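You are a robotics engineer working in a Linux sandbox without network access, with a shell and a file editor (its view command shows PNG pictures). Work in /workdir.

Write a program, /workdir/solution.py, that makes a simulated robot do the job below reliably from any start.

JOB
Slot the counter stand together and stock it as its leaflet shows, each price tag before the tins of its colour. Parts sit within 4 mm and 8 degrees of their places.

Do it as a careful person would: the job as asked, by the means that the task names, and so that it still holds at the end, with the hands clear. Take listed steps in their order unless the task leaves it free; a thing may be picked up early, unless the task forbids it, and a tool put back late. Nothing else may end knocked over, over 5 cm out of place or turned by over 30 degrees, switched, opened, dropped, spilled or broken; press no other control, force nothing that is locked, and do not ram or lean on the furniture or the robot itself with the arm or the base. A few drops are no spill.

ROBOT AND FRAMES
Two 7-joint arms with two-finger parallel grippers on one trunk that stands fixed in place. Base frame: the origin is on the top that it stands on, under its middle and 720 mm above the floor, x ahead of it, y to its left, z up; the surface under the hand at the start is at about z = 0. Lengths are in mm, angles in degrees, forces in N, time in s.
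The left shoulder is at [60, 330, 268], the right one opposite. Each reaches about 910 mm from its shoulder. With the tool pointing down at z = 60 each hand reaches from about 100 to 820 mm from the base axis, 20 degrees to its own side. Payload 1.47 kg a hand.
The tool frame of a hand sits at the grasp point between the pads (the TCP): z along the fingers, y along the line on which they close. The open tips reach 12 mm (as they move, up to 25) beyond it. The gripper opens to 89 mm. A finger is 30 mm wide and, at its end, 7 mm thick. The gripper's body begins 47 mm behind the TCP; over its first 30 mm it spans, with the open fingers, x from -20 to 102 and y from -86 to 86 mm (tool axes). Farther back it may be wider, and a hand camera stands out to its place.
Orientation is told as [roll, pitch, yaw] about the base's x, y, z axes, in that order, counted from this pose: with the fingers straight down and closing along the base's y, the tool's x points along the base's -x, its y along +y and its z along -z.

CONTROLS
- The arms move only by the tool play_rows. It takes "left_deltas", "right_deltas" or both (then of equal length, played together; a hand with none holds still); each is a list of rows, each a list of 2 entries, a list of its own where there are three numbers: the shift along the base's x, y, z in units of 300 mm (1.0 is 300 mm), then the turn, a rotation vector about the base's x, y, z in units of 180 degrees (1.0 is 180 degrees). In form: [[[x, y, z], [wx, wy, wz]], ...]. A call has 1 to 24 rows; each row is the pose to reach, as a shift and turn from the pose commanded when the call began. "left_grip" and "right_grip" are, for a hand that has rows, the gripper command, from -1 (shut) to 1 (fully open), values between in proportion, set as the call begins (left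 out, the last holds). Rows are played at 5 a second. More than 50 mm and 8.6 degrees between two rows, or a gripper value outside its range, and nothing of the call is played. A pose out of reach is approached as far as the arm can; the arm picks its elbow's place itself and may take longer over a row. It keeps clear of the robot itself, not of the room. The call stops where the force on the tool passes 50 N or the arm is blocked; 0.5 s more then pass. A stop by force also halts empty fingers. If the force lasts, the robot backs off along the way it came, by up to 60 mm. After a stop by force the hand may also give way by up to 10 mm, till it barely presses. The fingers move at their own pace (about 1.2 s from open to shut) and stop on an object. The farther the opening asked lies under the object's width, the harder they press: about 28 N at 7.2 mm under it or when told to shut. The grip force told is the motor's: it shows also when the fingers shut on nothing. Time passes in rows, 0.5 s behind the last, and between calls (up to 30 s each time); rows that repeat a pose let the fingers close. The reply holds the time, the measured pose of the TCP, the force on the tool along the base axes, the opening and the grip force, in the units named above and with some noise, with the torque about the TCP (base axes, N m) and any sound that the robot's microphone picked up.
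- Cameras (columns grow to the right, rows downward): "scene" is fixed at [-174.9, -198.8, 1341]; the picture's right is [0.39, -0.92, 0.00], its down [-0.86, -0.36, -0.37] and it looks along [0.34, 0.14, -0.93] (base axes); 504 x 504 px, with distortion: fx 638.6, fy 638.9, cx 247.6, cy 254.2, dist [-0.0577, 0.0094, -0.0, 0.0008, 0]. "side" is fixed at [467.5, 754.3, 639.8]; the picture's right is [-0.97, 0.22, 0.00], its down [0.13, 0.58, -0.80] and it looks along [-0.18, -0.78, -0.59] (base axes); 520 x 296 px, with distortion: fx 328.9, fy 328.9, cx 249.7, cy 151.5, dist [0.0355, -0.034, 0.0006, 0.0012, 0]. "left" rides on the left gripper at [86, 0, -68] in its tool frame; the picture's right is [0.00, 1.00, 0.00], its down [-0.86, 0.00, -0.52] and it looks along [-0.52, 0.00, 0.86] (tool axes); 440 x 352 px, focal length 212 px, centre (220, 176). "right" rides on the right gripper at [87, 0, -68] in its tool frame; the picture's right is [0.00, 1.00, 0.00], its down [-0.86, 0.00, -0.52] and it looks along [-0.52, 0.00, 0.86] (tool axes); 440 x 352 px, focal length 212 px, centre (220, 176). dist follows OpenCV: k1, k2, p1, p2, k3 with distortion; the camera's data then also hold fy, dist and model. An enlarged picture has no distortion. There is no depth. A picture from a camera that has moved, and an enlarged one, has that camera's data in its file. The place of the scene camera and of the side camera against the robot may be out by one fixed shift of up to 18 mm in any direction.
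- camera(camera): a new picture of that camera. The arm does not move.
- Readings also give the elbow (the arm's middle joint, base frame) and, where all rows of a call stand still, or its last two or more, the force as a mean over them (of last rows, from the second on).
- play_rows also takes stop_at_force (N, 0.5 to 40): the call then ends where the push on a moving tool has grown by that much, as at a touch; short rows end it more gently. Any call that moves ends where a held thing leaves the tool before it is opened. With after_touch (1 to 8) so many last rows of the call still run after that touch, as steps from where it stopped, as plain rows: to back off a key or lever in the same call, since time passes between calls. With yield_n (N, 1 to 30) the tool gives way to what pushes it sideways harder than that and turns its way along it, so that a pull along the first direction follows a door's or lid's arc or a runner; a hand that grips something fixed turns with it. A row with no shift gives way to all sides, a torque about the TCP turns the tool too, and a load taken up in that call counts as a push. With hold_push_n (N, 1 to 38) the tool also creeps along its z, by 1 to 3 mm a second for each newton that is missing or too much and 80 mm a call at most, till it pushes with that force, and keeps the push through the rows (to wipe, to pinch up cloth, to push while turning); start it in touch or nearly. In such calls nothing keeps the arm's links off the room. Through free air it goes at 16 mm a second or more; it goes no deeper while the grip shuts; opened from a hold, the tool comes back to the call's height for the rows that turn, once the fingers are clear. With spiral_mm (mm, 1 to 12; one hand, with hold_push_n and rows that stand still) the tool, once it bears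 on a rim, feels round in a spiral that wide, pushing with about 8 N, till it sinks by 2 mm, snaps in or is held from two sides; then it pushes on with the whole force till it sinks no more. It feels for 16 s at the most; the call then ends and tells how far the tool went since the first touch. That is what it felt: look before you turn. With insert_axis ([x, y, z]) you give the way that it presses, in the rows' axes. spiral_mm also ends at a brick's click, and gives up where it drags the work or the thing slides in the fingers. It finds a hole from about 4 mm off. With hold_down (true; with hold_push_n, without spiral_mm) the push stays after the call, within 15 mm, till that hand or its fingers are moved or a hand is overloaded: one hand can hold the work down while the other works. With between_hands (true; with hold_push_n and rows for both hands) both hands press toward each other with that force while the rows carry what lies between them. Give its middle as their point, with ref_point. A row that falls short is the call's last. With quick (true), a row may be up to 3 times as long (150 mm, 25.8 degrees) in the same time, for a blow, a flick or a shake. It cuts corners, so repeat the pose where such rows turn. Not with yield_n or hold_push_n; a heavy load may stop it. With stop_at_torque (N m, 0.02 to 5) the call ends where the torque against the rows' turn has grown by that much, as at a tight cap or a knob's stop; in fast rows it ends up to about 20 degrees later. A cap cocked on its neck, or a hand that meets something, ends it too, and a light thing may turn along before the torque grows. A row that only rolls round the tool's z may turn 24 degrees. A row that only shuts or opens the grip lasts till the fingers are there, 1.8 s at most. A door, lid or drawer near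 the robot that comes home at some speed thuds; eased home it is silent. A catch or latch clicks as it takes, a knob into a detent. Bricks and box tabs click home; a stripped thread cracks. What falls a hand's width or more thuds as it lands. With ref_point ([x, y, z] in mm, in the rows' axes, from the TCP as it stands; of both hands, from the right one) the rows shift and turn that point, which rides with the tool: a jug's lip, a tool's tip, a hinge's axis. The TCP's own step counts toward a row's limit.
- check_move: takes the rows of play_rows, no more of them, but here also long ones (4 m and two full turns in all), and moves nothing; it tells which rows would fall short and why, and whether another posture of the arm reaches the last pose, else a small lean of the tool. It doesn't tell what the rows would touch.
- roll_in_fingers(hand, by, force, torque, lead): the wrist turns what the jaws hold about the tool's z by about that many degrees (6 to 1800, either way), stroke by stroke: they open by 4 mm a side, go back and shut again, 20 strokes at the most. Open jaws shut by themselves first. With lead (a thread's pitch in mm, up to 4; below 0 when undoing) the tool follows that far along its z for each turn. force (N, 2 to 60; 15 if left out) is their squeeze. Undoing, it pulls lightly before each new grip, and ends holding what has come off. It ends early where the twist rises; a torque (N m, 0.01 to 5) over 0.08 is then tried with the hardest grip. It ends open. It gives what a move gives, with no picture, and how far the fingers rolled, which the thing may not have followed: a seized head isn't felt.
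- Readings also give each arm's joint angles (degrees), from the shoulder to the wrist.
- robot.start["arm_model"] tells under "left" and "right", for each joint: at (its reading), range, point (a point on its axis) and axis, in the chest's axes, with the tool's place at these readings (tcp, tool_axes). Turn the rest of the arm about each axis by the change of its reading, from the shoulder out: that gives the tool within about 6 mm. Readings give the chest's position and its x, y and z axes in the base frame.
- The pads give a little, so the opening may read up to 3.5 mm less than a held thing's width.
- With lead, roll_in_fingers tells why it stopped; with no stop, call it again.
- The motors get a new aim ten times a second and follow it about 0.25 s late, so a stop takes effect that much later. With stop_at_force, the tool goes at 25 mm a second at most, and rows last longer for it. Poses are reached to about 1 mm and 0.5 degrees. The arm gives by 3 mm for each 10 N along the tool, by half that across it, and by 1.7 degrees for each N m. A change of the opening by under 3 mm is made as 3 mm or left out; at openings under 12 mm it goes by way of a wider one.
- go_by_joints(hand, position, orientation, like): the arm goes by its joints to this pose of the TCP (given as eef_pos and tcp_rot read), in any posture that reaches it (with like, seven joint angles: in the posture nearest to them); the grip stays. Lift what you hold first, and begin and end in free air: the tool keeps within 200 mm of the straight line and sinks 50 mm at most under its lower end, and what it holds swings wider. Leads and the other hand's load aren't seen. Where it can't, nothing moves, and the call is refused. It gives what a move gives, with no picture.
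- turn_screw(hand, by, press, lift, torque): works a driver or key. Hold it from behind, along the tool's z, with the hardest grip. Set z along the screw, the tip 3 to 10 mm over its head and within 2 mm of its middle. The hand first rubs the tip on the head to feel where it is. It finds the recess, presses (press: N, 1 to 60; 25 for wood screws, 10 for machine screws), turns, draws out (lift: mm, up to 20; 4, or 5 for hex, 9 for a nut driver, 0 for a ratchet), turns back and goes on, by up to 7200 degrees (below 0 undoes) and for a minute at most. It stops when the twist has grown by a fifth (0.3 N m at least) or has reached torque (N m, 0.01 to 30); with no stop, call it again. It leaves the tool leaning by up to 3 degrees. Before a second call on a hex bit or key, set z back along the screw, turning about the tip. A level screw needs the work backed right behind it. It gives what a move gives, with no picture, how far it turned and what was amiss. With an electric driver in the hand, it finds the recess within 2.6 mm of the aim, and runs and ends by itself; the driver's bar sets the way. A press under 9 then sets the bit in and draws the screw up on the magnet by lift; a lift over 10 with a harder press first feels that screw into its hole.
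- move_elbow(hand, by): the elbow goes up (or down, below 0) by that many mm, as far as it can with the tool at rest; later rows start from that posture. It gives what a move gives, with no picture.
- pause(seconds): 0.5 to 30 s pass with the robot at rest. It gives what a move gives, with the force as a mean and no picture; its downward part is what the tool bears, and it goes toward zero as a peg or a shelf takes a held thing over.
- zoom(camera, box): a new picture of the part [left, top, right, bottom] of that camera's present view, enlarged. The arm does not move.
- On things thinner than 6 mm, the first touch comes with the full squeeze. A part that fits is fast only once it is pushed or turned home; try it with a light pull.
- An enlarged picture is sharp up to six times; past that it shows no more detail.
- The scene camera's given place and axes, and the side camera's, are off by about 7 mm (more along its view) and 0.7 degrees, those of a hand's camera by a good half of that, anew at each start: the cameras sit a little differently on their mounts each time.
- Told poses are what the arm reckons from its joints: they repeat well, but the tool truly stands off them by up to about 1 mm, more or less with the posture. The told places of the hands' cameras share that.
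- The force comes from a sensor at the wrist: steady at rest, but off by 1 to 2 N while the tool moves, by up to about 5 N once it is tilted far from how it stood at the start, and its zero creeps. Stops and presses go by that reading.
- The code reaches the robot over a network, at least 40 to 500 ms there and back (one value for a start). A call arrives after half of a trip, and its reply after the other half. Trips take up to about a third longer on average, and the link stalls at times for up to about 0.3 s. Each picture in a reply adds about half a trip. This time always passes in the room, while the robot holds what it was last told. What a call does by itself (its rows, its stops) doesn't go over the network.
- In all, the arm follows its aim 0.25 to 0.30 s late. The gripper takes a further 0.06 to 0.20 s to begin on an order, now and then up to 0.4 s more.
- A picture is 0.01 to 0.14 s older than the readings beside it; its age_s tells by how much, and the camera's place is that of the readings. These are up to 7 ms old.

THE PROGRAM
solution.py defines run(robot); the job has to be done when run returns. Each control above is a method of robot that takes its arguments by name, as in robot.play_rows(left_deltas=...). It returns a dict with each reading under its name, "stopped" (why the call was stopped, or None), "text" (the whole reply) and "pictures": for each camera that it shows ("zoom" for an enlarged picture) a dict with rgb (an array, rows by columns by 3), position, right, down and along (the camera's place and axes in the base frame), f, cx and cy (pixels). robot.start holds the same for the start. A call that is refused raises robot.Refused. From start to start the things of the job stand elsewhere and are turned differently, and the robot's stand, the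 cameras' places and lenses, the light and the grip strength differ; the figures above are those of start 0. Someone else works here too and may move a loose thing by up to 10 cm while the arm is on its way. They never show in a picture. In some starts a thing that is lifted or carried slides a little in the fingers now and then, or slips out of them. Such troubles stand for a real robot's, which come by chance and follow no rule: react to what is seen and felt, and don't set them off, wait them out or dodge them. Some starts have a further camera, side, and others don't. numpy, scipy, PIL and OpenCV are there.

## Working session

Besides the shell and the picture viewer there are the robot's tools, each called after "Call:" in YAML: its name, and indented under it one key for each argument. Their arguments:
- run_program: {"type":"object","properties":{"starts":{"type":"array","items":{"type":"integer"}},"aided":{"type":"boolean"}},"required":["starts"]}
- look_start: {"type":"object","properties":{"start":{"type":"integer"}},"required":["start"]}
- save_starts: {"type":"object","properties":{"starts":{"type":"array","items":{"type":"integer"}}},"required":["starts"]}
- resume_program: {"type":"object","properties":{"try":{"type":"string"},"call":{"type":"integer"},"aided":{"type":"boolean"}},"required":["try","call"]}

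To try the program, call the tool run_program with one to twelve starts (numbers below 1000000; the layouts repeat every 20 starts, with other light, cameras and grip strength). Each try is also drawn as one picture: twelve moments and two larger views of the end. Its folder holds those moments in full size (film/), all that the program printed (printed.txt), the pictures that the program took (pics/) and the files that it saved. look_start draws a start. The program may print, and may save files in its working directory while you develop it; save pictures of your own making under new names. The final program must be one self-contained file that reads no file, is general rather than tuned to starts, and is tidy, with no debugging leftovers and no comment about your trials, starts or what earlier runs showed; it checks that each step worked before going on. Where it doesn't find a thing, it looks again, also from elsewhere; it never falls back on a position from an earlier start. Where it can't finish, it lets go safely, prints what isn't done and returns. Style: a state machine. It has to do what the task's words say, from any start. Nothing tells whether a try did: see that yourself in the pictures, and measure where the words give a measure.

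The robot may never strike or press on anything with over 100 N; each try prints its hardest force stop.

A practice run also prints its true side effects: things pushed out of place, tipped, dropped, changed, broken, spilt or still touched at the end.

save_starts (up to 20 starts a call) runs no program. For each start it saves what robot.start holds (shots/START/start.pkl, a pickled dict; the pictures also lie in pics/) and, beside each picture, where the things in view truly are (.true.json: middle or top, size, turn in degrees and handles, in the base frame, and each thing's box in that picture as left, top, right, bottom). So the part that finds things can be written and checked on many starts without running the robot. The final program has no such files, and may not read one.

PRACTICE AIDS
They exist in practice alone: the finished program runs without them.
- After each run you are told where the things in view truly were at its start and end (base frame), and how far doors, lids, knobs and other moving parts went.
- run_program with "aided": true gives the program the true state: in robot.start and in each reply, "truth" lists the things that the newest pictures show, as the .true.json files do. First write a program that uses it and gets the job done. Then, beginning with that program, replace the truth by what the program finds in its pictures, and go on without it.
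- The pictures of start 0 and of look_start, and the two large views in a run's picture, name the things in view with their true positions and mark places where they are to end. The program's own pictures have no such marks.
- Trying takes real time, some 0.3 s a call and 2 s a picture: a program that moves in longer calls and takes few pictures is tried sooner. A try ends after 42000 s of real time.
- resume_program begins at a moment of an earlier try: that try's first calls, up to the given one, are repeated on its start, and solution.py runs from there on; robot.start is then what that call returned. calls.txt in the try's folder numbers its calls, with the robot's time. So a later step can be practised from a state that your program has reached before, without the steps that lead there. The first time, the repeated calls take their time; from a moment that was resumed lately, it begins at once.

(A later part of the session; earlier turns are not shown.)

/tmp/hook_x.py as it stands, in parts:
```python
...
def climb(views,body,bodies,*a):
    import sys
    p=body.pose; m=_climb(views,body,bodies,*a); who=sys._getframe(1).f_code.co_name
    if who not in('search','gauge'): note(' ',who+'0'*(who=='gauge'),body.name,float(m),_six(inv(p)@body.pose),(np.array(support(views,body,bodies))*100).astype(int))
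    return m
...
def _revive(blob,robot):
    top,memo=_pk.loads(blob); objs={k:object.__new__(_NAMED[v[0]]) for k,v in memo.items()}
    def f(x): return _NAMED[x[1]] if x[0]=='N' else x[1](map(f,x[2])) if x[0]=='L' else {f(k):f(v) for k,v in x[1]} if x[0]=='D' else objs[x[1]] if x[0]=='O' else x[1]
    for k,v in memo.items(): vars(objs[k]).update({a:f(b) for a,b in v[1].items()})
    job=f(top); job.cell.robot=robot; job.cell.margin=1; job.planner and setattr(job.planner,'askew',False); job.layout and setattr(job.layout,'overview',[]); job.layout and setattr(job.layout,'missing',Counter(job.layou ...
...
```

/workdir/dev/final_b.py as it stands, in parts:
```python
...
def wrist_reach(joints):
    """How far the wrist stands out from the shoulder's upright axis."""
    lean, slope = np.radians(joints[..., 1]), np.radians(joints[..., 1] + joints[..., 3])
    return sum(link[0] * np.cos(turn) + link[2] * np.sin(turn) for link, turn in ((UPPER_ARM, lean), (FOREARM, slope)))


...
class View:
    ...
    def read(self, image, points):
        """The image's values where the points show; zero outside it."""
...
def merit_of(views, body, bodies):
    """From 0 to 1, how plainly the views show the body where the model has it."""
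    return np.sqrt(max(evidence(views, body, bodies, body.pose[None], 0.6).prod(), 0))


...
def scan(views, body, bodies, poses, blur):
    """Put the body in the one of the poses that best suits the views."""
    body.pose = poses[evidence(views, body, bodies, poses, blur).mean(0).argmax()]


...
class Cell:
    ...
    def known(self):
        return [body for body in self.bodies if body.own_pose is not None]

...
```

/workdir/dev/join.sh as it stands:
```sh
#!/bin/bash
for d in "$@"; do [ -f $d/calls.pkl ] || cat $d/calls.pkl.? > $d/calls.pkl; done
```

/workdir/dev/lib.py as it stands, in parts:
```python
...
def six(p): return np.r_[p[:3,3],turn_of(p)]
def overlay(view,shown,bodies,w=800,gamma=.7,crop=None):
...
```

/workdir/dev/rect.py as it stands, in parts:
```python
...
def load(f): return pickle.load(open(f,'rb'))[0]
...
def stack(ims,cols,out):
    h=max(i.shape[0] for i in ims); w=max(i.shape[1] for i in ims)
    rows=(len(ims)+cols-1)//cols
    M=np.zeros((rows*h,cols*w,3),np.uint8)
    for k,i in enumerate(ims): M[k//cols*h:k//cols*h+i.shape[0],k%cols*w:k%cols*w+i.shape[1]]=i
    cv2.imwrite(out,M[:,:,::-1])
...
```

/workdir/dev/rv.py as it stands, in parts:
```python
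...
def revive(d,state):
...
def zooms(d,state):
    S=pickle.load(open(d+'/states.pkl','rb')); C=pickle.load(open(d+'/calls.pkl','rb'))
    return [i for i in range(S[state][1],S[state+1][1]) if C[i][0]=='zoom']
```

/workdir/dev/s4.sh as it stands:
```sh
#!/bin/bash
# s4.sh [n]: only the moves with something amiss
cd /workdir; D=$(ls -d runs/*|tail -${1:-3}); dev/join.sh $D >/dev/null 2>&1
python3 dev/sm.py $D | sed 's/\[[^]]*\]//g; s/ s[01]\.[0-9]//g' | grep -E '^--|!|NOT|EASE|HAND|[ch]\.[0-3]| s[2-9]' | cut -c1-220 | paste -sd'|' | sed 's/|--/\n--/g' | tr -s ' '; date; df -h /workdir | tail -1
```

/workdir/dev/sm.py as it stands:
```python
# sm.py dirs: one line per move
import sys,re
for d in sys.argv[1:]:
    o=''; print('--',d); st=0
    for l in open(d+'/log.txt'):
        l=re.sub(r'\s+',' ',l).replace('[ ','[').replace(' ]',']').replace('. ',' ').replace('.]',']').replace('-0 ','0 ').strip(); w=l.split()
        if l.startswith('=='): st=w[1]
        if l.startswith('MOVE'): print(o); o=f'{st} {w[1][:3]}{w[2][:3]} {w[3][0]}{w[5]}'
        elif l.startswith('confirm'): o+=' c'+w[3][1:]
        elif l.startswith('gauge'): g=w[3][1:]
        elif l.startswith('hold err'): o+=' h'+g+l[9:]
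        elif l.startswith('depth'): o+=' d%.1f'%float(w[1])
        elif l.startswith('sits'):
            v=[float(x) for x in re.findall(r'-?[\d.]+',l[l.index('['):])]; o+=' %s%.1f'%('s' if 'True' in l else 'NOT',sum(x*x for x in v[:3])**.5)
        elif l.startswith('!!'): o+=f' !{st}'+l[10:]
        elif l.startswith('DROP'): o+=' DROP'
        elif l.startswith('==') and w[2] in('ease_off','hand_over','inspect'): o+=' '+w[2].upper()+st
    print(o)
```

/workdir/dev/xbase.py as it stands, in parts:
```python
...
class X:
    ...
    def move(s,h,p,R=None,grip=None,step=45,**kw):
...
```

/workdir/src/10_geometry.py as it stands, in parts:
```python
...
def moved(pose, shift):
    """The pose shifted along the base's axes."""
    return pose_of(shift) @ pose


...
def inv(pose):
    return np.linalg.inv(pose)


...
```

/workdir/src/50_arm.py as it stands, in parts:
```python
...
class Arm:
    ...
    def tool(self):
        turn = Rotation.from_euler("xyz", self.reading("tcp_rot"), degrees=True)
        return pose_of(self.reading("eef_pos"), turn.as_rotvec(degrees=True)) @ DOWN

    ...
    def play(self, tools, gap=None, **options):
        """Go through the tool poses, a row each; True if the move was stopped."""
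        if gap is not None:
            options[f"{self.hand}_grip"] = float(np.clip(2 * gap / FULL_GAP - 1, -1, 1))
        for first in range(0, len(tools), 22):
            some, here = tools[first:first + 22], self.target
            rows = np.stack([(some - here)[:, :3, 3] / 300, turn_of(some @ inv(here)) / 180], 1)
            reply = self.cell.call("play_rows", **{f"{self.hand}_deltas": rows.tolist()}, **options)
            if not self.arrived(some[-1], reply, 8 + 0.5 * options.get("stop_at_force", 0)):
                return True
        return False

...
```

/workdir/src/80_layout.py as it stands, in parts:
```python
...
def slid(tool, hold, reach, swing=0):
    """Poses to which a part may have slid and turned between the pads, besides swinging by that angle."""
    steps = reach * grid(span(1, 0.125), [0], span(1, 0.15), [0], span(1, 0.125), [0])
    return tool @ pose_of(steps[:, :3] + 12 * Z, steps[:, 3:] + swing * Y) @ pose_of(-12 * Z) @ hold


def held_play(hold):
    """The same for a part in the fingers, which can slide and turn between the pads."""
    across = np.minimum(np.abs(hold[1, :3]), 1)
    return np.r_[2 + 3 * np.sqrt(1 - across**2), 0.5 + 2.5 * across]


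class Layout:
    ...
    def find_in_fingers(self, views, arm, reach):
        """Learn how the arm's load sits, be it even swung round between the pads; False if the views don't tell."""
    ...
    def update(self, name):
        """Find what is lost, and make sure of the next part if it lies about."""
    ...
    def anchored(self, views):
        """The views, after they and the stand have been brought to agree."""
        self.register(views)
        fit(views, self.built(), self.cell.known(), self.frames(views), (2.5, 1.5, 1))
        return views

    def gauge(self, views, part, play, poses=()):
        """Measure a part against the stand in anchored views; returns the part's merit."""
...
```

```bash
cd /workdir && dev/s4.sh; for d in runs/073*; do echo $d; grep -n "SETBACK" $d/log.txt; done; grep -n -B14 -m1 "SETBACK" runs/073_start505/log.txt | cut -c1-200
```

```text
-- runs/073_start505|64 pantag l90 !65 go_by_joints was refused: it found no way there; nothing moved INSPECT67 s2.1 s2.0|113 vantin l68 c.64 h.39 d0.2
-- runs/073_start507|19 sidboa l51 c.66 h.71 d-0.4 NOT1.6|153 vantin l80 c.61 h.44 EASE_OFF159 h.40 EASE_OFF162 h.41 EASE_OFF165 !165 the vanilla tin did not go home d0.3 c.50 INSPECT172
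-- runs/073_start511|94 vantin l50 c.59 !99 a pose is out of the left arm's reach !102 a pose is out of the left arm's reach d-0.3 c.60 INSPECT109|155 pantin l78 !156 the right arm did not keep to its way INSPECT158
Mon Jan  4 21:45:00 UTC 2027
/dev/vda        252G  8.4G   73G  11% /
runs/073_start505
552:!! SETBACK go_by_joints was refused: it found no way there; nothing moved
runs/073_start507
1237:!! SETBACK the vanilla tin did not go home
runs/073_start511
798:!! SETBACK a pose is out of the left arm's reach
811:!! SETBACK a pose is out of the left arm's reach
1196:!! SETBACK the right arm did not keep to its way
538-# 423 play r t 767.00 [341.9 -66.7 136.4] [ -0.4 -29.  -29.9] F [-0.8  0.1  0.3] gap 15.90 [ 56  -8   0 145 -40  49 -65]  
539-== 64 choose t 767.00 
540-MOVE pandan tag left cost 90 [ 213.2 -300.2   25.1   -0.1   -0.5  -92.1] -> pandan tag grip [  14.8    0.    28.     0.    10.  -180. ]
541-== 65 reach t 767.00 pandan tag
542-# 424 play l t 768.70 [424.   41.3 203.8] [ 49.1  11.2 143.4] F [ 3.4 -2.   0.4] gap 15.90 [ 17   7   0 122  52  72 -51]  
543-# 425 go_b r t 771.80 [ 181.5 -220.4  503.8] [  0.   -0.1 -72.7] F [-0.7  0.5  0.3] gap 15.90 [ 42 -45   0 105   0 120 -65]  
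544-# 426 go_b r t 773.40 [ 252.2 -329.6  529.4] [  -0.2   -0.1 -114.6] F [-0.9  0.3 -0.1] gap 15.90 [  1 -37   0  96   0 121 -65]  
545-# 427 go_b r t 775.10 [ 226.1 -477.7  550.5] [   0.1    0.2 -156. ] F [-0.8  0.6 -0.3] gap 15.90 [-39 -30  -1  88  -1 122 -64]  
546-# 428 go_b r t 776.90 [  89.9 -582.9  566.7] [ -0.1  -0.1 162. ] F [-0.6  0.1 -0.1] gap 15.90 [-79 -22  -2  79  -1 124 -64] OFF 4 
547-# 429 go_b r t 778.60 [-105.6 -564.9  577.1] [  0.   -0.1 120.4] F [-0.8  0.1  0.1] gap 15.90 [-120  -15   -4   70   -1  125  -64] OFF 5 
548-# 430 go_b l t 780.10 [292.4  69.1 381.2] [ 24.9  13.8 102. ] F [ 2.8 -0.9  0.2] gap 15.90 [ 30 -20   0 114  26  96 -51]  
549-# 431 go_b l t 781.70 [181.2 221.  503.8] [-0.2  0.2 86.6] F [ 0.2 -0.4  0.1] gap 15.90 [ 42 -45   0 105   0 120 -52]  
550-# 432 go_b l t 783.40 [297.6 -80.9 387.1] [-1.3  4.8 86. ] F [ 0.2 -0.6  0. ] gap 15.90 [ 56  -4   2  96   2  83 -35]  
551-# 433 go_by_joints REFUSED it found no way there; nothing moved
552:!! SETBACK go_by_joints was refused: it found no way there; nothing moved
```

```bash
cd /workdir && n=$(grep -n -m1 "SETBACK" runs/073_start507/log.txt | cut -d: -f1); sed -n "$((n-95)),$((n+60))p" runs/073_start507/log.txt | grep -v "zoom\| go_b " | sed 's/\[[ 0-9-]*\] *$//; s/  */ /g' | cut -c1-190 | tail -95
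```

```text
== 148 aim t 1571.90 pandan tin
# 935 play r t 1579.40 [317.7 -34.2 112.8] [ 0.1 0.1 -1. ] F [ 0. -0.4 -0.9] gap 44.30 
 gauge pandan tin 0.58 2
hold err [ 0.4 -1. 1.3 -0.3 -0. 0. ]
== 149 lower t 1588.90 pandan tin
# 944 play r t 1592.60 [318. -33.4 104.7] [ 0. -0.4 -1. ] F [ 0. -0.2 -0.9] gap 44.30 
# 945 play r t 1594.00 [318.3 -33.6 97. ] [ 0. -0.4 -1. ] F [ 0. -0.3 -1. ] gap 44.30 
== 150 press t 1594.00 pandan tin
# 946 play r t 1595.80 [319. -32.7 92.9] [ 0. -0.3 -1. ] F [-0.2 -0.6 0.1] gap 44.30 [ 51 -1 -2 143 0 38 -130] stopped in row 6 (right hand): the force on the tool changed
depth -0.07
== 151 release t 1595.80 pandan tin
# 947 play r t 1597.40 [318.9 -33.5 92.8] [ 0. -0.4 -1. ] F [ 0. -0.4 -0.3] gap 49.10 
# 948 play r t 1599.20 [318.5 -33.5 137.9] [ 0.1 -0.4 -1. ] F [ 0.1 -0.3 -0.3] gap 49.10 
== 152 check t 1599.20 pandan tin
 gauge pandan tin 0.65 2
sits pandan tin True [-0.3 0.5 -0.3 -0.1 0. -0.1]
# 953 play r t 1608.10 [318.2 -34.2 158. ] [ 0.1 -0.4 -1. ] F [ 0. -0.2 -0.5] gap 49.10 
== 153 choose t 1608.10 
MOVE vanilla tin left cost 80 [ 349.2 -315.5 51.4 0.2 0.1 -90. ] -> vanilla tin grip [ 0. 0.2 36.7 -0. -9. 90. ]
== 154 reach t 1608.10 vanilla tin
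 confirm vanilla tin 0.61 [-0.3 -0.7 -0.7 -0.3 -0.2 0. ] 
== 155 grasp t 1621.80 vanilla tin
# 963 play l t 1622.90 [ 348.2 -315.3 133.6] [ 0.2 -9.2 0.2] F [ 1.2 1.8 -0.3] gap 49.10 
# 964 play l t 1625.90 [ 348.3 -315.1 87.6] [ 0.2 -9.2 0.2] F [ 1.5 1.5 -0.3] gap 49.10 
# 965 play l t 1627.70 [ 348.3 -315.2 88.1] [ 0. -9.2 0.2] F [1.3 2.1 0. ] gap 44.30 
# 966 play l t 1629.30 [ 348.4 -315.4 111.5] [ 0. -9.2 0.2] F [ 1.2 1.8 -1.1] gap 44.30 
# 967 play l t 1630.60 [ 348.6 -314.9 142.4] [ 0. -9.2 0.2] F [ 1. 2. -1.3] gap 44.30 
== 156 carry t 1630.60 vanilla tin
== 157 aim t 1639.50 vanilla tin
# 978 play l t 1646.90 [316.2 -95.6 124.2] [ 0.1 -8.9 -0.7] F [ 0.8 1.7 -0.9] gap 44.30 [ 60 10 2 124 -12 42 -110] stopped in row 20 (left hand): the force on the tool changed
# 979 play l t 1647.80 [316. -95.5 131.6] [ 0.1 -8.9 -0.7] F [ 0.9 1.9 -1.2] gap 44.30 
 gauge vanilla tin 0.44 2
hold err [-1.1 -0.9 6.6 4.2 5.3 1.3]
== 158 lower t 1661.60 vanilla tin
# 990 play l t 1666.30 [317.2 -94.7 123.9] [-2.3 -7.4 -1.2] F [ 1.6 1.7 -0.6] gap 44.30 [ 58 9 3 126 -9 40 -114] stopped in row 9 (left hand): the force on the tool changed 
== 159 ease_off t 1666.30 vanilla tin
# 991 play l t 1667.10 [316.5 -94.7 131.2] [-2.7 -6.8 -1.2] F [ 1.3 2.1 -1.4] gap 44.30 
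== 160 aim t 1667.10 vanilla tin
# 994 play l t 1671.30 [318.3 -94.7 123.7] [-4.3 -5.9 -1.5] F [ 1.5 2.8 -0.5] gap 44.30 [ 56 9 3 127 -5 38 -118] stopped in row 4 (left hand): the force on the tool changed 
# 995 play l t 1672.20 [317.3 -94.6 130.9] [-4.8 -5.6 -1.4] F [ 3. 2.5 -1.2] gap 44.30 
 gauge vanilla tin 0.40 2
hold err [-1.5 -2.3 6.6 2.6 5.3 1.2]
== 161 lower t 1677.40 vanilla tin
# 1000 play l t 1682.40 [320.5 -93.7 123. ] [-5.2 -6.1 -1.3] F [1.4 2.4 0.5] gap 44.30 [ 56 9 4 127 -5 36 -119] stopped in row 11 (left hand): the force on the tool changed
== 162 ease_off t 1682.40 vanilla tin
# 1001 play l t 1683.20 [320.6 -93.6 130.8] [-5.3 -6.2 -1.3] F [ 1.9 2.3 -1. ] gap 44.30 
== 163 aim t 1683.20 vanilla tin
# 1004 play l t 1687.40 [321.1 -94.2 122.6] [-5.3 -6.3 -1.2] F [2.2 2.5 0.5] gap 44.30 [ 55 9 4 127 -5 36 -118] stopped in row 4 (left hand): the force on the tool changed 
# 1005 play l t 1688.20 [320.1 -94. 130.7] [-5.3 -6.2 -1.3] F [ 1.8 2.1 -0.9] gap 44.30 
 gauge vanilla tin 0.41 2
hold err [-2.2 -0.1 5.1 3.1 5.3 1.2]
== 164 lower t 1693.50 vanilla tin
# 1010 play l t 1698.40 [319.7 -94.2 122.8] [-5.3 -6.1 -1.3] F [ 2.3 2.6 -0.1] gap 44.30 [ 55 9 4 128 -5 36 -118] stopped in row 11 (left hand): the force on the tool changed
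== 165 ease_off t 1698.40 vanilla tin
!! SETBACK the vanilla tin did not go home
== 166 recover t 1698.40 vanilla tin
# 1011 play l t 1701.70 [319. -82.9 242.5] [-5.3 -6.1 -1.3] F [ 1.3 2.2 -1.4] gap 44.30 
== 167 look_again t 1701.70 vanilla tin
 find_in_fingers vanilla tin 0.29 [-0.5 0.4 -0. -0.9 -1.6 0.1] 
 find_in_fingers vanilla tin 0.29 [ 0.8 0.1 -0.4 -1.4 -0.8 -0.7] 
 find_in_fingers vanilla tin 0.61 [-1.5 0.1 0.2 -0.2 -0.4 -0. ] 
 find_in_fingers vanilla tin 0.62 [-1.5 0.7 0.4 -0.2 -0.4 -0.3] 
 find_in_fingers vanilla tin 0.62 [-1.4 0.1 -0.8 -1.2 -0.4 -1. ] 
 find_in_fingers vanilla tin 0.45 [ 1. 0. -0.1 1.1 -2.6 1.9] 
 find_in_fingers vanilla tin 0.33 [ 0.6 0.5 0.7 -0.2 -1.2 -1.4] 
== 168 carry t 1727.30 vanilla tin
== 169 set_down t 1736.40 vanilla tin
# 1038 play l t 1738.60 [ 129.3 -103.6 128.1] [ -5.3 -12.5 -1.2] F [ 1.3 2.2 -1.4] gap 44.30 
# 1039 play l t 1742.20 [ 129.5 -104.2 104.7] [ -5.3 -12.5 -1.2] F [2.1 1.8 0.4] gap 44.30 [ 80 2 4 139 -22 34 -80] stopped in row 15 (left hand): the force on the tool changed
depth 0.32
== 170 release t 1742.20 vanilla tin
# 1040 play l t 1743.80 [ 129.5 -104.2 104.7] [ -5.3 -12.5 -1.2] F [ 2. 1.8 -0.1] gap 48.30 
# 1041 play l t 1745.70 [128.7 -99.8 149.8] [ -5.4 -12.5 -1.2] F [ 1.8 2.1 -0.1] gap 48.30 
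== 171 check t 1745.70 vanilla tin
 confirm vanilla tin 0.50 [ 1. 1.3 -0.3 0.1 -0. -0. ] 
== 172 inspect t 1747.60 
```

```bash
cd /workdir && sed -n 1186,1200p runs/073_start511/log.txt | sed 's/  */ /g' | cut -c1-220; sed -n 762,835p runs/073_start511/log.txt | grep -v "zoom\| go_b \|find_in" | sed 's/  */ /g' | cut -c1-170
```

```text
# 946 zoom left 404
# 948 zoom right 1076
 gauge strawberry tin 0.67 2
sits strawberry tin True [ -0.3 -0.7 -0.2 -0.1 -0.1 -36.2]
# 949 play l t 1584.30 [356.9 -57.5 183.7] [ 0.3 -0.2 -159.9] F [-0.2 -0.6 0. ] gap 49.30 [ 49 6 3 118 0 56 73] 
== 155 choose t 1584.30 
MOVE pandan tin left cost 78 [ 232.9 -355.8 50.8 0.1 -0.1 -90. ] -> pandan tin grip [ 0. 0. 34.4 0. 0. 126. ]
== 156 reach t 1584.30 pandan tin
# 950 go_b r t 1587.90 [ 444.9 -164.2 529.2] [-20.1 10.2 148.3] F [ 0. -0.6 -0.8] gap 49.30 [ 20 -20 0 95 5 84 51] 
# 951 go_b r t 1592.80 [ 372. -222.6 602.4] [-45.5 21.8 129.9] F [ 0. -0.5 -0.4] gap 49.30 [100 -30 -28 79 131 -88 -85] OFF 152 
!! SETBACK the right arm did not keep to its way
== 157 recover t 1592.80 pandan tin
== 158 inspect t 1592.80 
# 952 go_b l t 1596.60 [322.9 -52. 258.4] [ 0.3 6.7 -168.5] F [-0.4 -1.2 0.3] gap 49.30 [ 52 -4 6 118 -6 64 72] OFF 4 
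# 953 go_b l t 1597.60 [292.3 -32.2 329.3] [ 0. 13.9 -175.4] F [-0.2 -0.9 0.3] gap 49.30 [ 60 -14 4 117 -13 72 71] 
== 95 reach t 1002.10 vanilla tin
# 605 play l t 1007.10 [388.3 4.5 139.1] [ -0.1 0. -87.9] F [ 0.6 -0.3 0.5] gap 52.80 [ 42 5 2 126 0 49 137] 
 confirm vanilla tin 0.59 [ 2. -0.7 -0. -0.4 -0.1 0. ] [94 70 81]
== 96 grasp t 1015.10 vanilla tin
# 612 play l t 1016.30 [ 228.5 -205.1 128.8] [ 0.1 0.3 -162. ] F [ 0.1 -0.8 0.6] gap 52.80 [ 73 23 0 103 0 53 91] 
# 613 play l t 1019.30 [ 228.5 -204.7 83.2] [ 0.1 0.3 -162. ] F [ 0. -0.3 0.8] gap 52.80 [ 72 27 0 106 0 47 91] 
# 614 play l t 1021.10 [ 228.4 -205.4 83.6] [ 0.1 0.3 -162. ] F [ 0.7 -0.1 0.8] gap 44.50 [ 72 27 0 106 0 47 91] 
# 615 play l t 1022.70 [ 228.9 -205.6 108.3] [ 0.1 0.3 -162. ] F [-0.2 -0.3 -0.9] gap 44.50 [ 72 25 0 104 0 51 91] 
# 616 play l t 1024.00 [ 229. -205.2 139.1] [ 0.1 0.3 -162. ] F [ 0.2 -0.7 -0.4] gap 44.50 [ 72 22 0 103 -1 55 91] 
== 97 carry t 1024.00 vanilla tin
== 98 look_again t 1033.70 vanilla tin
# 626 play l t 1035.40 [130. 105.2 175.1] [ -0.1 -0.2 -162. ] F [ 0.3 -0.3 -0.6] gap 44.50 [ 70 -48 3 164 2 64 88] 
== 99 carry t 1043.00 vanilla tin
!! SETBACK a pose is out of the left arm's reach
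== 100 recover t 1043.00 vanilla tin
== 101 look_again t 1043.00 vanilla tin
== 102 carry t 1050.30 vanilla tin
!! SETBACK a pose is out of the left arm's reach
== 103 recover t 1050.30 vanilla tin
== 104 look_again t 1050.30 vanilla tin
== 105 carry t 1057.70 vanilla tin
== 106 set_down t 1070.00 vanilla tin
# 648 play l t 1072.30 [132. 104.2 104.3] [ 1. 0. 108.] F [ 0.4 -0.3 -0.4] gap 44.50 [ 71 -38 0 172 2 47 -2] 
# 649 play l t 1076.00 [132.3 104.2 79.8] [ 0.9 0. 108. ] F [-0.2 0.4 1.4] gap 44.50 [ 71 -33 1 174 2 39 -2] stopped in row 15 (left hand): the force on the tool changed
depth -0.32
```

```bash
cd /workdir && cat > /tmp/g.py <<'EOF'
exec(open('/workdir/dev/lib.py').read())
rows=[]
for d in sorted(glob.glob('/workdir/runs/0[4-7]*')):
    if not os.path.exists(d+'/calls.pkl'): continue
    try: C=pickle.load(open(d+'/calls.pkl','rb'))
    except Exception: continue
    R=dict(C[0][2])
    for n,(name,kw,r) in enumerate(C):
        if name=='go_by_joints':
            h=kw['hand']; j0=np.array(R[h+'_joint angles']); like=np.array(kw['like']); size=np.abs((like-j0)/[14,12,12,14,14,14,50]).max()
            off=-1 if isinstance(r,str) else np.abs(np.array(r[h+'_joint angles'])-like).max()
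            rows.append((size,off,0 if isinstance(r,str) else r['time_s']-R['time_s']))
            if off<0 or off>25: print(d[-12:],n,h,j0.round().astype(int).tolist(),like.round().astype(int).tolist(),round(size,1),int(off),int(wrist_reach(like[None])[0]),np.array(kw['position']).round().astype(int).tolist())
        if not isinstance(r,str): R.update(r)
rows=np.array(rows)
for a,b in ((0,1.3),(1.3,2),(2,3),(3,9)):
    s=rows[(rows[:,0]>=a)&(rows[:,0]<b)]; print(a,b,len(s),'refused',(s[:,1]<0).sum(),'off>25',(s[:,1]>25).sum(),'off>8',(s[:,1]>8).sum(),'median t',np.median(s[:,2]))
EOF
timeout 570 python3 /tmp/g.py
```

```text
/040_start92 138 left [37, -26, 2, 139, 1, 68, 35] [64, -10, 0, 140, 0, 50, 153] 2.4 26 312 [229, -20, 159]
056_start200 381 right [43, -38, 0, 120, 0, 98, -130] [62, -12, 0, 154, 84, 19, -108] 6.0 -1 260 [249, 44, 139]
057_start205 496 left [56, -4, 3, 96, 2, 83, -36] [76, 38, 0, 87, 4, 46, -19] 3.4 -1 546 [213, -315, 107]
061_start312 268 right [48, -36, 0, 135, 8, 88, -58] [100, 6, 0, 101, -45, 99, 14] 3.8 -1 434 [166, 113, 346]
061_start312 305 right [76, -1, 11, 105, -35, 100, -3] [100, 6, 0, 100, -45, 99, 14] 1.7 -1 435 [165, 114, 346]
073_start505 433 left [56, -4, 2, 96, 2, 83, -35] [76, 37, 0, 88, 4, 45, -19] 3.4 -1 544 [213, -315, 108]
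073_start511 951 right [20, -20, 0, 95, 5, 84, 51] [18, -50, 0, 116, 1, 64, 59] 2.4 152 92 [372, -222, 603]
0 1.3 7056 refused 0 off>25 0 off>8 51 median t 1.2000000000000455
1.3 2 413 refused 1 off>25 0 off>8 7 median t 1.7999999999999545
2 3 2092 refused 0 off>25 2 off>8 22 median t 1.900000000000091
3 9 1711 refused 4 off>25 0 off>8 14 median t 2.2999999999999545
```

```bash
cd /workdir && cat dev/rv.py; cat dev/lib.py; grep -n "def scan" -A32 src/40_vision.py; grep -n "def evidence" -A24 src/40_vision.py; grep -n "wrist_reach" -A4 src/30_kinematics.py | head -12
```

```text
# revive(dir,state) -> job, views of that run by (local) call number; uses the hook's notes
exec(open('/workdir/dev/lib.py').read()); exec(open('/workdir/dev/hook.py').read()); _ECHO=True; six=_six
def unpack(r):
    r=dict(r); r['pictures']={k:{**p,'rgb':cv2.imdecode(p['rgb'],-1)} for k,p in r['pictures'].items()}; return r
def revive(d,state):
    job=_revive(pickle.load(open(d+'/jobs.pkl','rb'))[state][2],None); cell=job.cell; cell.call=lambda *a,**k:None; at=dict(cell.readings); V={}; st=None
    for i,(name,kw,r) in enumerate(pickle.load(open(d+'/calls.pkl','rb'))):
        if isinstance(r,str): continue
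        cell.readings.update(r)
        if name!='zoom': st=None; continue
        if st is None or st.camera.name!=kw['camera']: st=cell.station(kw['camera'])
        V[i]=(st,r)
    class Lazy(dict):
        def __getitem__(s,k):
            v=dict.__getitem__(s,k)
            if isinstance(v,tuple): v=s[k]=View(v[0],unpack(v[1])['pictures']['zoom'])
            return v
    cell.readings=at; return job,cell,job.layout,Lazy(V)
def show(views,shown,bodies,w=520,n=3,crop=None): stack([overlay(v,shown,bodies,w,crop=crop) for v in views],min(n,len(views)),'/workdir/my/m.png')
import re
def zooms(d,state):
    S=pickle.load(open(d+'/states.pkl','rb')); C=pickle.load(open(d+'/calls.pkl','rb'))
    return [i for i in range(S[state][1],S[state+1][1]) if C[i][0]=='zoom']
import glob,pickle,sys,time,os
sys.path.insert(0,'/workdir/dev')
from rect import stack
for f in sorted(glob.glob('/workdir/src/*.py')): exec(compile(open(f).read(),f,'exec'))
np.set_printoptions(suppress=True,precision=2,linewidth=170)
def six(p): return np.r_[p[:3,3],turn_of(p)]
def overlay(view,shown,bodies,w=800,gamma=.7,crop=None):
    im=(255*(np.clip(view.rgb,0,255)/255)**gamma).astype(np.uint8); o=np.zeros(2)
    if crop is not None:
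        px=view.pixels(crop); lo=np.clip(px.min(0)-10,0,view.size-20).astype(int); hi=np.clip(px.max(0)+10,lo+20,view.size).astype(int); im=im[lo[1]:hi[1],lo[0]:hi[0]]; o=lo
    s=w/max(im.shape[:2]); im=cv2.resize(im,None,fx=s,fy=s,interpolation=cv2.INTER_CUBIC if s>1 else cv2.INTER_AREA)
    for b in shown:
        d,_,ok=view.match(b,bodies,0.8)
        for p,k in zip((view.pixels(apply(b.pose,d))-o+.5)*s-.5,ok): cv2.circle(im,tuple(int(v) for v in np.rint(p*8)),6,(0,255,0) if k else (255,0,255),-1,cv2.LINE_AA,3)
    return im
def tpose(t,z=None): return pose_of([*t['centre'][:2],t['centre'][2] if z is None else z],[0,0,t['yaw']])
import json
def support(views, body, bodies):
    """What shares of the body's edges and of its skin the views bear out, and what share they see."""
    edges = np.concatenate([view.match(body, bodies, 0.8)[2] for view in views])
    skin = apply(body.pose, body.shape.skin)
    colour = np.concatenate([view.read(view.likeness(body.colour), skin[view.sees(skin, bodies, body)])
                             for view in views])
    return edges.sum() / max(len(edges), 1), colour.sum() / max(len(colour), 1), len(edges) / len(body.shape.dots)


def truth(k):
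    T={}
    for f in sorted(glob.glob(f'/workdir/shots/{k if os.path.isdir("/workdir/shots/"+str(k)) else k%20}/pics/*.true.json')):
        j=json.load(open(f)); j=j if isinstance(j,list) else j.get('things',j)
        for t in j: T[(t['name'],tuple(t['centre']))]=t
    return list(T.values())
256:def scan(views, body, bodies, poses, blur):
257-    """Put the body in the one of the poses that best suits the views."""
258-    body.pose = poses[evidence(views, body, bodies, poses, blur).mean(0).argmax()]
259-
260-
261-def shunt(views, board, bodies, play):
262-    """Shift a board along its length if its ends and slots show there; its long edges fit anywhere."""
263-    start, shifts = board.pose, span(100, 1)
264-    views = [view for view in views if abs(unit(view.eye[:3, 3] - board.place) @ start[:3, 1]) > 0.25]
265-    edges = evidence(views, board, bodies, start @ pose_of(np.outer(shifts, X)), 0.7)[0]
266-    peaks = edges[4:-4] - np.maximum(edges[:-8], edges[8:])
267-    shift = shifts[4 + peaks.argmax()]
268-    if peaks.max() > 0.012 and abs(shift) > 1.5:
269-        before = merit_of(views, board, bodies)
270-        board.pose = start @ pose_of(shift * X)
271-        fit(views, [board], bodies, {board: play / 2}, (2, 1))
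272-        if merit_of(views, board, bodies) < before + 0.01:
273-            board.pose = start
274-
275-
276-def climb(views, body, bodies, play, rounds=6):
277-    """Move the body, within about its play, to where it best suits the views; returns its merit there."""
278-    chance, size = np.random.default_rng(0), norm(body.shape.high - body.shape.low) / 2
279-    start, state = body.pose, np.zeros(6)
280-    for turn in range(rounds):
281-        states = state + chance.normal(size=(300, 6)) * np.linspace(0, 1, 300)[:, None] ** 0.6 * 0.62**turn
282-        poses = start @ pose_of(*np.split(states * play, 2, axis=1))
283-        blur = max(0.3 * 0.62**turn * max(*play[:3], size * np.radians(max(play[3:]))), 0.5)
284-        best = (evidence(views, body, bodies, poses, blur).mean(0) - 0.002 * (states**2) @ (play > 0)).argmax()
285-        body.pose, state = poses[best], states[best]
286-    fit(views, [body], bodies, {body: play / 2}, (2, 1))
287-    if body.shape in CROSS.values():
288-        shunt(views, body, bodies, play)
221:def evidence(views, body, bodies, poses, blur):
222-    """How well the edges, and how well the colour, bear out each of the poses near the body's own."""
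223-    total, weight = np.zeros((2, len(poses))), 0.1
224-    for view in views:
225-        dots, _, normals = view.outline(body, bodies)
226-        skin = body.shape.skin[view.sees(apply(body.pose, body.shape.skin), bodies, body)]
227-        if len(dots) and len(skin):
228-            some, share = thinned(len(dots), 200), min(4 * len(dots) / len(body.shape.dots), 1)
229-            edges = view.edge_map(body.colour, blur / view.pixel_size(body.place))
230-            edges = view.read(edges, apply(poses, dots[some]))
231-            colour = view.read(view.likeness(body.colour), apply(poses, skin[thinned(len(skin), 80)]))
232-            total += share * np.array([(edges * doubled(normals[some])).sum(-1).mean(-1), colour.mean(-1)])
233-            weight += share
234-    return total / weight
235-
236-
237-def merit_of(views, body, bodies):
238-    """From 0 to 1, how plainly the views show the body where the model has it."""
239-    return np.sqrt(max(evidence(views, body, bodies, body.pose[None], 0.6).prod(), 0))
240-
241-
242-def upside_down(views, tin, bodies):
243-    """Whether the model has the tin's coloured lid where the views show its bare bottom."""
244-    votes = 0
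245-    for view, end in itertools.product(views, (-1, 1)):
49:def wrist_reach(joints):
50-    """How far the wrist stands out from the shoulder's upright axis."""
51-    lean, slope = np.radians(joints[..., 1]), np.radians(joints[..., 1] + joints[..., 3])
52-    return sum(link[0] * np.cos(turn) + link[2] * np.sin(turn) for link, turn in ((UPPER_ARM, lean), (FOREARM, slope)))
53-
--
57:    return ((joints >= JOINTS_LOW) & (joints <= JOINTS_HIGH)).all(-1) & (wrist_reach(joints) > 60)
58-
59-
60-def strides(start, end, careful):
61-    """Postures on the straight way, near enough to each other for the robot to find just these."""
--
```

```bash
cd /workdir && cat > /tmp/a.py <<'EOF'
exec(open('/workdir/dev/rv.py').read())
d='/workdir/runs/073_start507'
true=_revive(pickle.load(open(d+'/jobs.pkl','rb'))[168][2],None).move.arm.hold
job,cell,L,V=revive(d,158); m=job.move; a=m.arm; part=m.part
views=L.anchored([V[i] for i in zooms(d,157)]); print([v.camera.name for v in views])
print('true hold err',six(m.grip@true),'found',six(m.grip@a.hold),merit_of(views,part,cell.known()))
ims=[overlay(v,[part],cell.known(),480) for v in views]
part.pose=a.tool@true; print(merit_of(views,part,cell.known()),climb(views,part,cell.known(),held_play(true)/2),six(m.grip@inv(a.tool)@part.pose))
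ims+=[overlay(v,[part],cell.known(),480) for v in views]
a.hold=inv(m.grip); L.find_in_fingers(views,a,32); print(six(m.grip@a.hold))
stack(ims,2,'/workdir/my/m.png')
EOF
python3 /tmp/a.py
```

```text
['left', 'left', 'right']
true hold err [ -3.69  -2.4  -20.04  -3.4    5.04   0.41] found [-1.14 -0.87  6.63  4.17  5.27  1.3 ] 0.3340376511048701
  <module> vanilla tin 0.46 [ 0.8  1.7 -1.2  2.2 -0.3  0.1] [ 53  66 158]
0.28687249158889844 0.4578303748828433 [ -3.02  -0.76 -21.42  -1.19   4.72   0.57]
  find_in_fingers vanilla tin 0.44 [-0.4  0.2 -0.1  0.  -2.5  1.5] [ 48  94 126]
  find_in_fingers vanilla tin 0.34 [-4.3  0.4 -0.3  0.1  2.6 -2.6] [ 38  89 163]
  find_in_fingers vanilla tin 0.35 [-4.3 -2.3  0.2 -2.2  3.3 -2.1] [ 43  89 159]
  find_in_fingers vanilla tin 0.32 [-2.8  2.1 -1.6  1.5 -1.1  0.6] [ 37  89 172]
  find_in_fingers vanilla tin 0.31 [-4.7 -0.7  0.5  0.3 -0.5 -1.2] [ 35  93 191]
  find_in_fingers vanilla tin 0.38 [-2.  -1.5 -0.  -0.7  1.8  3.1] [ 43  76 169]
  find_in_fingers vanilla tin 0.32 [-4.2  1.   1.5 -1.6 -5.   0.5] [ 35  89 192]
[ -0.36  28.81  39.79 151.4    1.48  -2.48]
```

View /workdir/my/m.png

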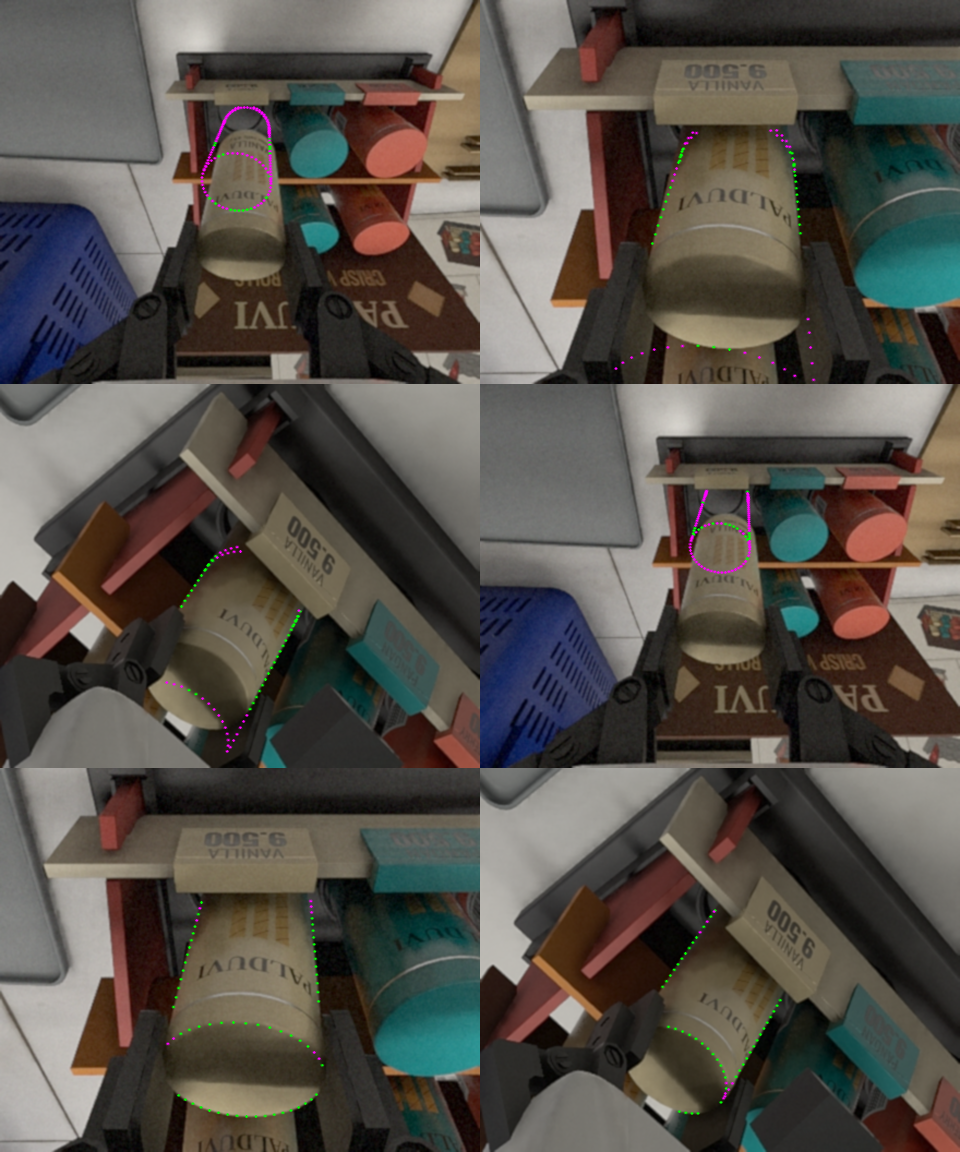

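```bash
cd /workdir && cat > /tmp/a.py <<'EOF'
exec(open('/workdir/dev/rv.py').read()); _ECHO=False
d='/workdir/runs/073_start507'
for s in (157,160,163):
    hold=_revive(pickle.load(open(d+'/jobs.pkl','rb'))[s][2],None).move.arm.hold
    job,cell,L,V=revive(d,s+1); m=job.move; a=m.arm; part=m.part; part.pose=a.tool@hold
    views=L.anchored([V[i] for i in zooms(d,s)[-2:]]); B=cell.known()
    for name,down,reach in (('mid32',0,32),('mid16',0,16),('low16',18,16),('low12',24,12)):
        poses=moved(slid(a.tool,hold,reach),-down*Z); part.pose=poses[len(poses)//2]; scan(views,part,B,poses,1.5); p=six(m.grip@inv(a.tool)@part.pose)
        mer=climb(views,part,B,held_play(hold)/2); print(s,name,p.round(),round(mer,2),six(m.grip@inv(a.tool)@part.pose).round(1))
EOF
python3 /tmp/a.py; grep -h "hold err" runs/0[4-7]*/log.txt | tr -d '[]' | awk '{d=sqrt($3*$3+$4*$4+$5*$5); r=sqrt($6*$6+$7*$7+$8*$8); if(d>6||r>6) print}' | sed 's/  */ /g; s/hold err//' | paste -sd'|' | cut -c1-3000
```

```text
157 mid32 [ 0.  3.  9. 20.  0.  0.] 0.35 [ 0.2  3.2  6.9 16.9 -0.1 -0.2]
157 mid16 [ 0.  2.  9. 16.  0.  0.] 0.35 [-0.2  1.9  7.2 15.3 -0.1 -0.1]
157 low16 [  0.  14. -26.  16.   0.   0.] 0.33 [ -0.2  10.2 -22.7  14.8   0.1  -0. ]
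157 low12 [  0.  -3. -21.  -2.   0.   0.] 0.46 [ -1.5  -2.4 -20.6  -1.    0.1  -0.1]
160 mid32 [-1. -3. 10. 12.  5.  2.] 0.38 [-0.8 -0.5  8.7 11.9  5.   2.1]
160 mid16 [-1. -1.  8. 12.  5.  2.] 0.38 [-1.1 -0.5  8.1 12.   5.   2. ]
160 low16 [ -3.   1. -21.   8.   5.   2.] 0.44 [ -3.3   4.1 -22.1   9.2   5.1   1.8]
160 low12 [ -3.   5. -22.  10.   5.   2.] 0.44 [ -3.9   6.1 -22.8  10.8   5.    1.9]
163 mid32 [-1.  0.  6. 11.  5.  2.] 0.36 [-1.4  0.7  6.  10.1  5.2  1.7]
163 mid16 [-1.  0.  6. 11.  5.  2.] 0.36 [-1.4  0.7  6.  10.1  5.2  1.7]
163 low16 [ -3.   4. -23.   9.   5.   2.] 0.44 [ -3.9   4.1 -22.9   8.1   5.    2. ]
163 low12 [ -4.   1. -21.   7.   5.   2.] 0.47 [ -4.6   1.1 -21.5   6.5   5.1   1.7]
 2.8 -2. 2.6 -6.4 0.7 -0.5| -15.9 0.9 2.2 0.4 17.1 -0.2| -14.6 0.5 2.4 -0. 17.5 -0.5| -14.4 0.5 2.5 -0. 17.5 -0.4| -17.3 0.4 4.4 0. 20.1 -0.4| -16.2 0.8 7. 0.5 23.1 -0.1| -10.3 0.5 12.2 -0. 21.7 -0.4| 7.8 0.8 -1.6 0.7 -0. 0.2| -2. -0.2 2.7 -0.2 -8.8 0. | 6.9 1.9 1. 0.6 -0.2 0.2| 2.7 -0.7 -7.5 -0. 0.4 0.1| -2.5 0.3 -1.6 1.2 5.9 0.8| -3.4 8.9 -11.6 -3.9 -0.5 -3.2| 0.3 -16.6 8.2 -19. 0.9 0.1| 0.3 1.2 -8.7 1.6 -0. 0.3| 6.2 0. -22.1 0.3 0. -0.1| -1.1 -0.9 6.6 4.2 5.3 1.3| -1.5 -2.3 6.6 2.6 5.3 1.2| -2.2 -0.1 5.1 3.1 5.3 1.2
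```

```bash
cd /workdir && cat > /tmp/a.py <<'EOF'
exec(open('/workdir/dev/rv.py').read()); _ECHO=False
for d in sorted(glob.glob('/workdir/runs/0[4-7]*'))[int(sys.argv[1])::2]:
  if not os.path.exists(d+'/jobs.pkl') or not os.path.exists(d+'/calls.pkl'): continue
  J=pickle.load(open(d+'/jobs.pkl','rb'))
  for s,j in enumerate(J[:-1]):
    if j[0]!='aim' or J[s+1][0]!='lower': continue
    try:
        if not _revive(J[s+1][2],None).misses: continue
        hold=_revive(j[2],None).move.arm.hold
        job,cell,L,V=revive(d,s+1); m=job.move; a=m.arm; part=m.part; part.pose=a.tool@hold
        C=pickle.load(open(d+'/calls.pkl','rb')); Zs=zooms(d,s); last=max([i for i in range(Zs[0],Zs[-1]) if C[i][0]=='play_rows'],default=0)
        views=L.anchored([V[i] for i in Zs if i>last]); out=[]
        for sunk,reach in ((0,32),(22,12)):
            part.pose=moved(a.tool@hold,-sunk*Z)
            out+=[round(float(L.gauge(views,part,held_play(hold),slid(a.tool,inv(a.tool)@part.pose,reach))),2),six(m.grip@inv(a.tool)@part.pose).round().astype(int).tolist()]
        print(d[-12:],s,part.name,*out,flush=True)
    except Exception as e: print(d[-12:],s,'ERR',repr(e)[:60]); break
EOF
(timeout 560 python3 /tmp/a.py 0 > /tmp/a0.txt 2>&1 & timeout 560 python3 /tmp/a.py 1 > /tmp/a1.txt 2>&1; wait); cat /tmp/a0.txt /tmp/a1.txt | grep -v ERR | tr -d ',' | sort; cat /tmp/a0.txt /tmp/a1.txt | grep -c ERR
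```

```text
/040_start93 107 strawberry tin 0.52 [0 0 3 -1 0 0] 0.52 [0 0 1 -1 0 0]
/040_start93 111 strawberry tin 0.57 [0 0 1 -1 0 0] 0.34 [0 0 -20 -1 0 0]
/040_start93 44 middle board 0.64 [-3 0 1 0 0 0] 0.63 [-3 0 1 0 0 0]
/045_start95 15 middle board 0.68 [0 0 -1 0 0 0] 0.67 [0 0 -1 0 0 0]
/049_start97 114 strawberry tin 0.53 [1 -1 1 0 0 0] 0.55 [0 1 -8 1 0 0]
/049_start97 118 strawberry tin 0.55 [0 0 0 -1 0 0] 0.54 [-1 2 -17 -5 -1 1]
/049_start97 44 middle board 0.62 [4 0 0 0 0 0] 0.63 [4 0 0 0 0 0]
/049_start98 109 strawberry tin 0.45 [0 1 1 4 0 0] 0.46 [1 3 -19 4 0 0]
/049_start98 44 middle board 0.65 [0 0 0 0 0 0] 0.66 [0 -1 0 -2 0 0]
/049_start98 47 middle board 0.64 [0 0 0 0 0 0] 0.58 [0 0 -10 0 0 0]
050_start112 44 middle board 0.64 [1 0 -3 0 0 0] 0.64 [0 0 -3 0 0 0]
050_start116 104 strawberry tin 0.74 [2 -1 -5 -2 0 0] 0.73 [4 -1 -15 -2 0 0]
050_start116 118 strawberry tin 0.66 [4 3 -2 -1 1 0] 0.68 [8 2 -15 -3 1 -1]
051_start108 35 header board 0.51 [-15 0 2 0 18 0] 0.57 [-15 -5 2 -4 18 0]
051_start108 38 header board 0.49 [-14 0 2 0 18 0] 0.56 [-13 -7 5 -3 18 0]
051_start108 41 header board 0.5 [-17 0 4 0 20 0] 0.4 [-26 1 -18 -2 20 0]
051_start108 44 header board 0.53 [-16 1 7 0 23 0] 0.39 [-24 1 -12 0 23 0]
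051_start108 47 header board 0.54 [-10 0 12 0 22 0] 0.39 [-16 1 -3 -1 22 0]
051_start132 121 vanilla tin 0.35 [1 0 2 0 0 0] 0.34 [0 0 -22 0 0 0]
051_start132 36 header board 0.62 [4 1 2 1 0 0] 0.62 [4 1 2 1 0 0]
051_start132 39 header board 0.64 [4 1 2 0 -1 0] 0.64 [4 1 2 0 -1 0]
054_start106 8 side board 0.69 [-2 0 2 0 -9 0] 0.55 [1 -7 -15 -1 -8 5]
055_start111 173 vanilla tin 0.6 [0 -1 1 1 0 0] 0.47 [0 -1 -24 0 0 0]
055_start111 44 header board 0.59 [2 0 2 0 0 0] 0.59 [2 -1 -3 -1 0 0]
055_start126 44 middle board 0.5 [0 0 -1 0 1 0] 0.52 [0 0 -2 0 1 0]
055_start126 47 middle board 0.56 [0 0 -2 0 1 0] 0.56 [0 0 -2 1 1 0]
056_start200 61 strawberry tag 0.71 [0 0 0 0 0 0] 0.71 [0 0 0 0 0 0]
057_start205 142 strawberry tin 0.67 [0 -1 1 0 0 0] 0.66 [0 -1 -8 -1 -1 -1]
057_start205 53 middle board 0.68 [-1 0 1 0 0 0] 0.69 [-1 0 1 1 0 0]
057_start205 57 middle board 0.68 [-1 0 2 0 3 0] 0.68 [-1 0 2 1 3 0]
057_start207 44 middle board 0.59 [5 0 0 0 0 0] 0.6 [5 1 0 1 0 0]
061_start312 102 vanilla tag 0.56 [-1 0 -3 0 0 0] 0.63 [-4 0 -10 0 3 0]
061_start312 126 pandan tin 0.38 [0 4 0 1 0 0] 0.31 [-2 6 -21 6 5 -2]
061_start312 138 vanilla tin 0.4 [0 1 0 1 0 0] 0.36 [0 1 -18 0 0 0]
061_start312 46 header board 0.59 [-1 1 0 0 0 0] 0.59 [-1 0 0 0 0 0]
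063_start312 5 vanilla tin 0.54 [0 -15 7 -21 0 0] 0.37 [0 -31 -25 -22 0 1]
073_start507 157 vanilla tin 0.36 [-2 1 5 3 1 0] 0.6 [-3 -1 -21 -1 4 0]
073_start507 160 vanilla tin 0.4 [-2 -2 8 3 5 1] 0.63 [-4 -2 -20 -3 6 1]
073_start507 163 vanilla tin 0.41 [-2 0 5 3 5 1] 0.48 [-5 0 -21 5 6 1]
073_start507 23 side board 0.71 [6 0 -22 0 0 0] 0.71 [6 0 -22 0 0 0]
0
```

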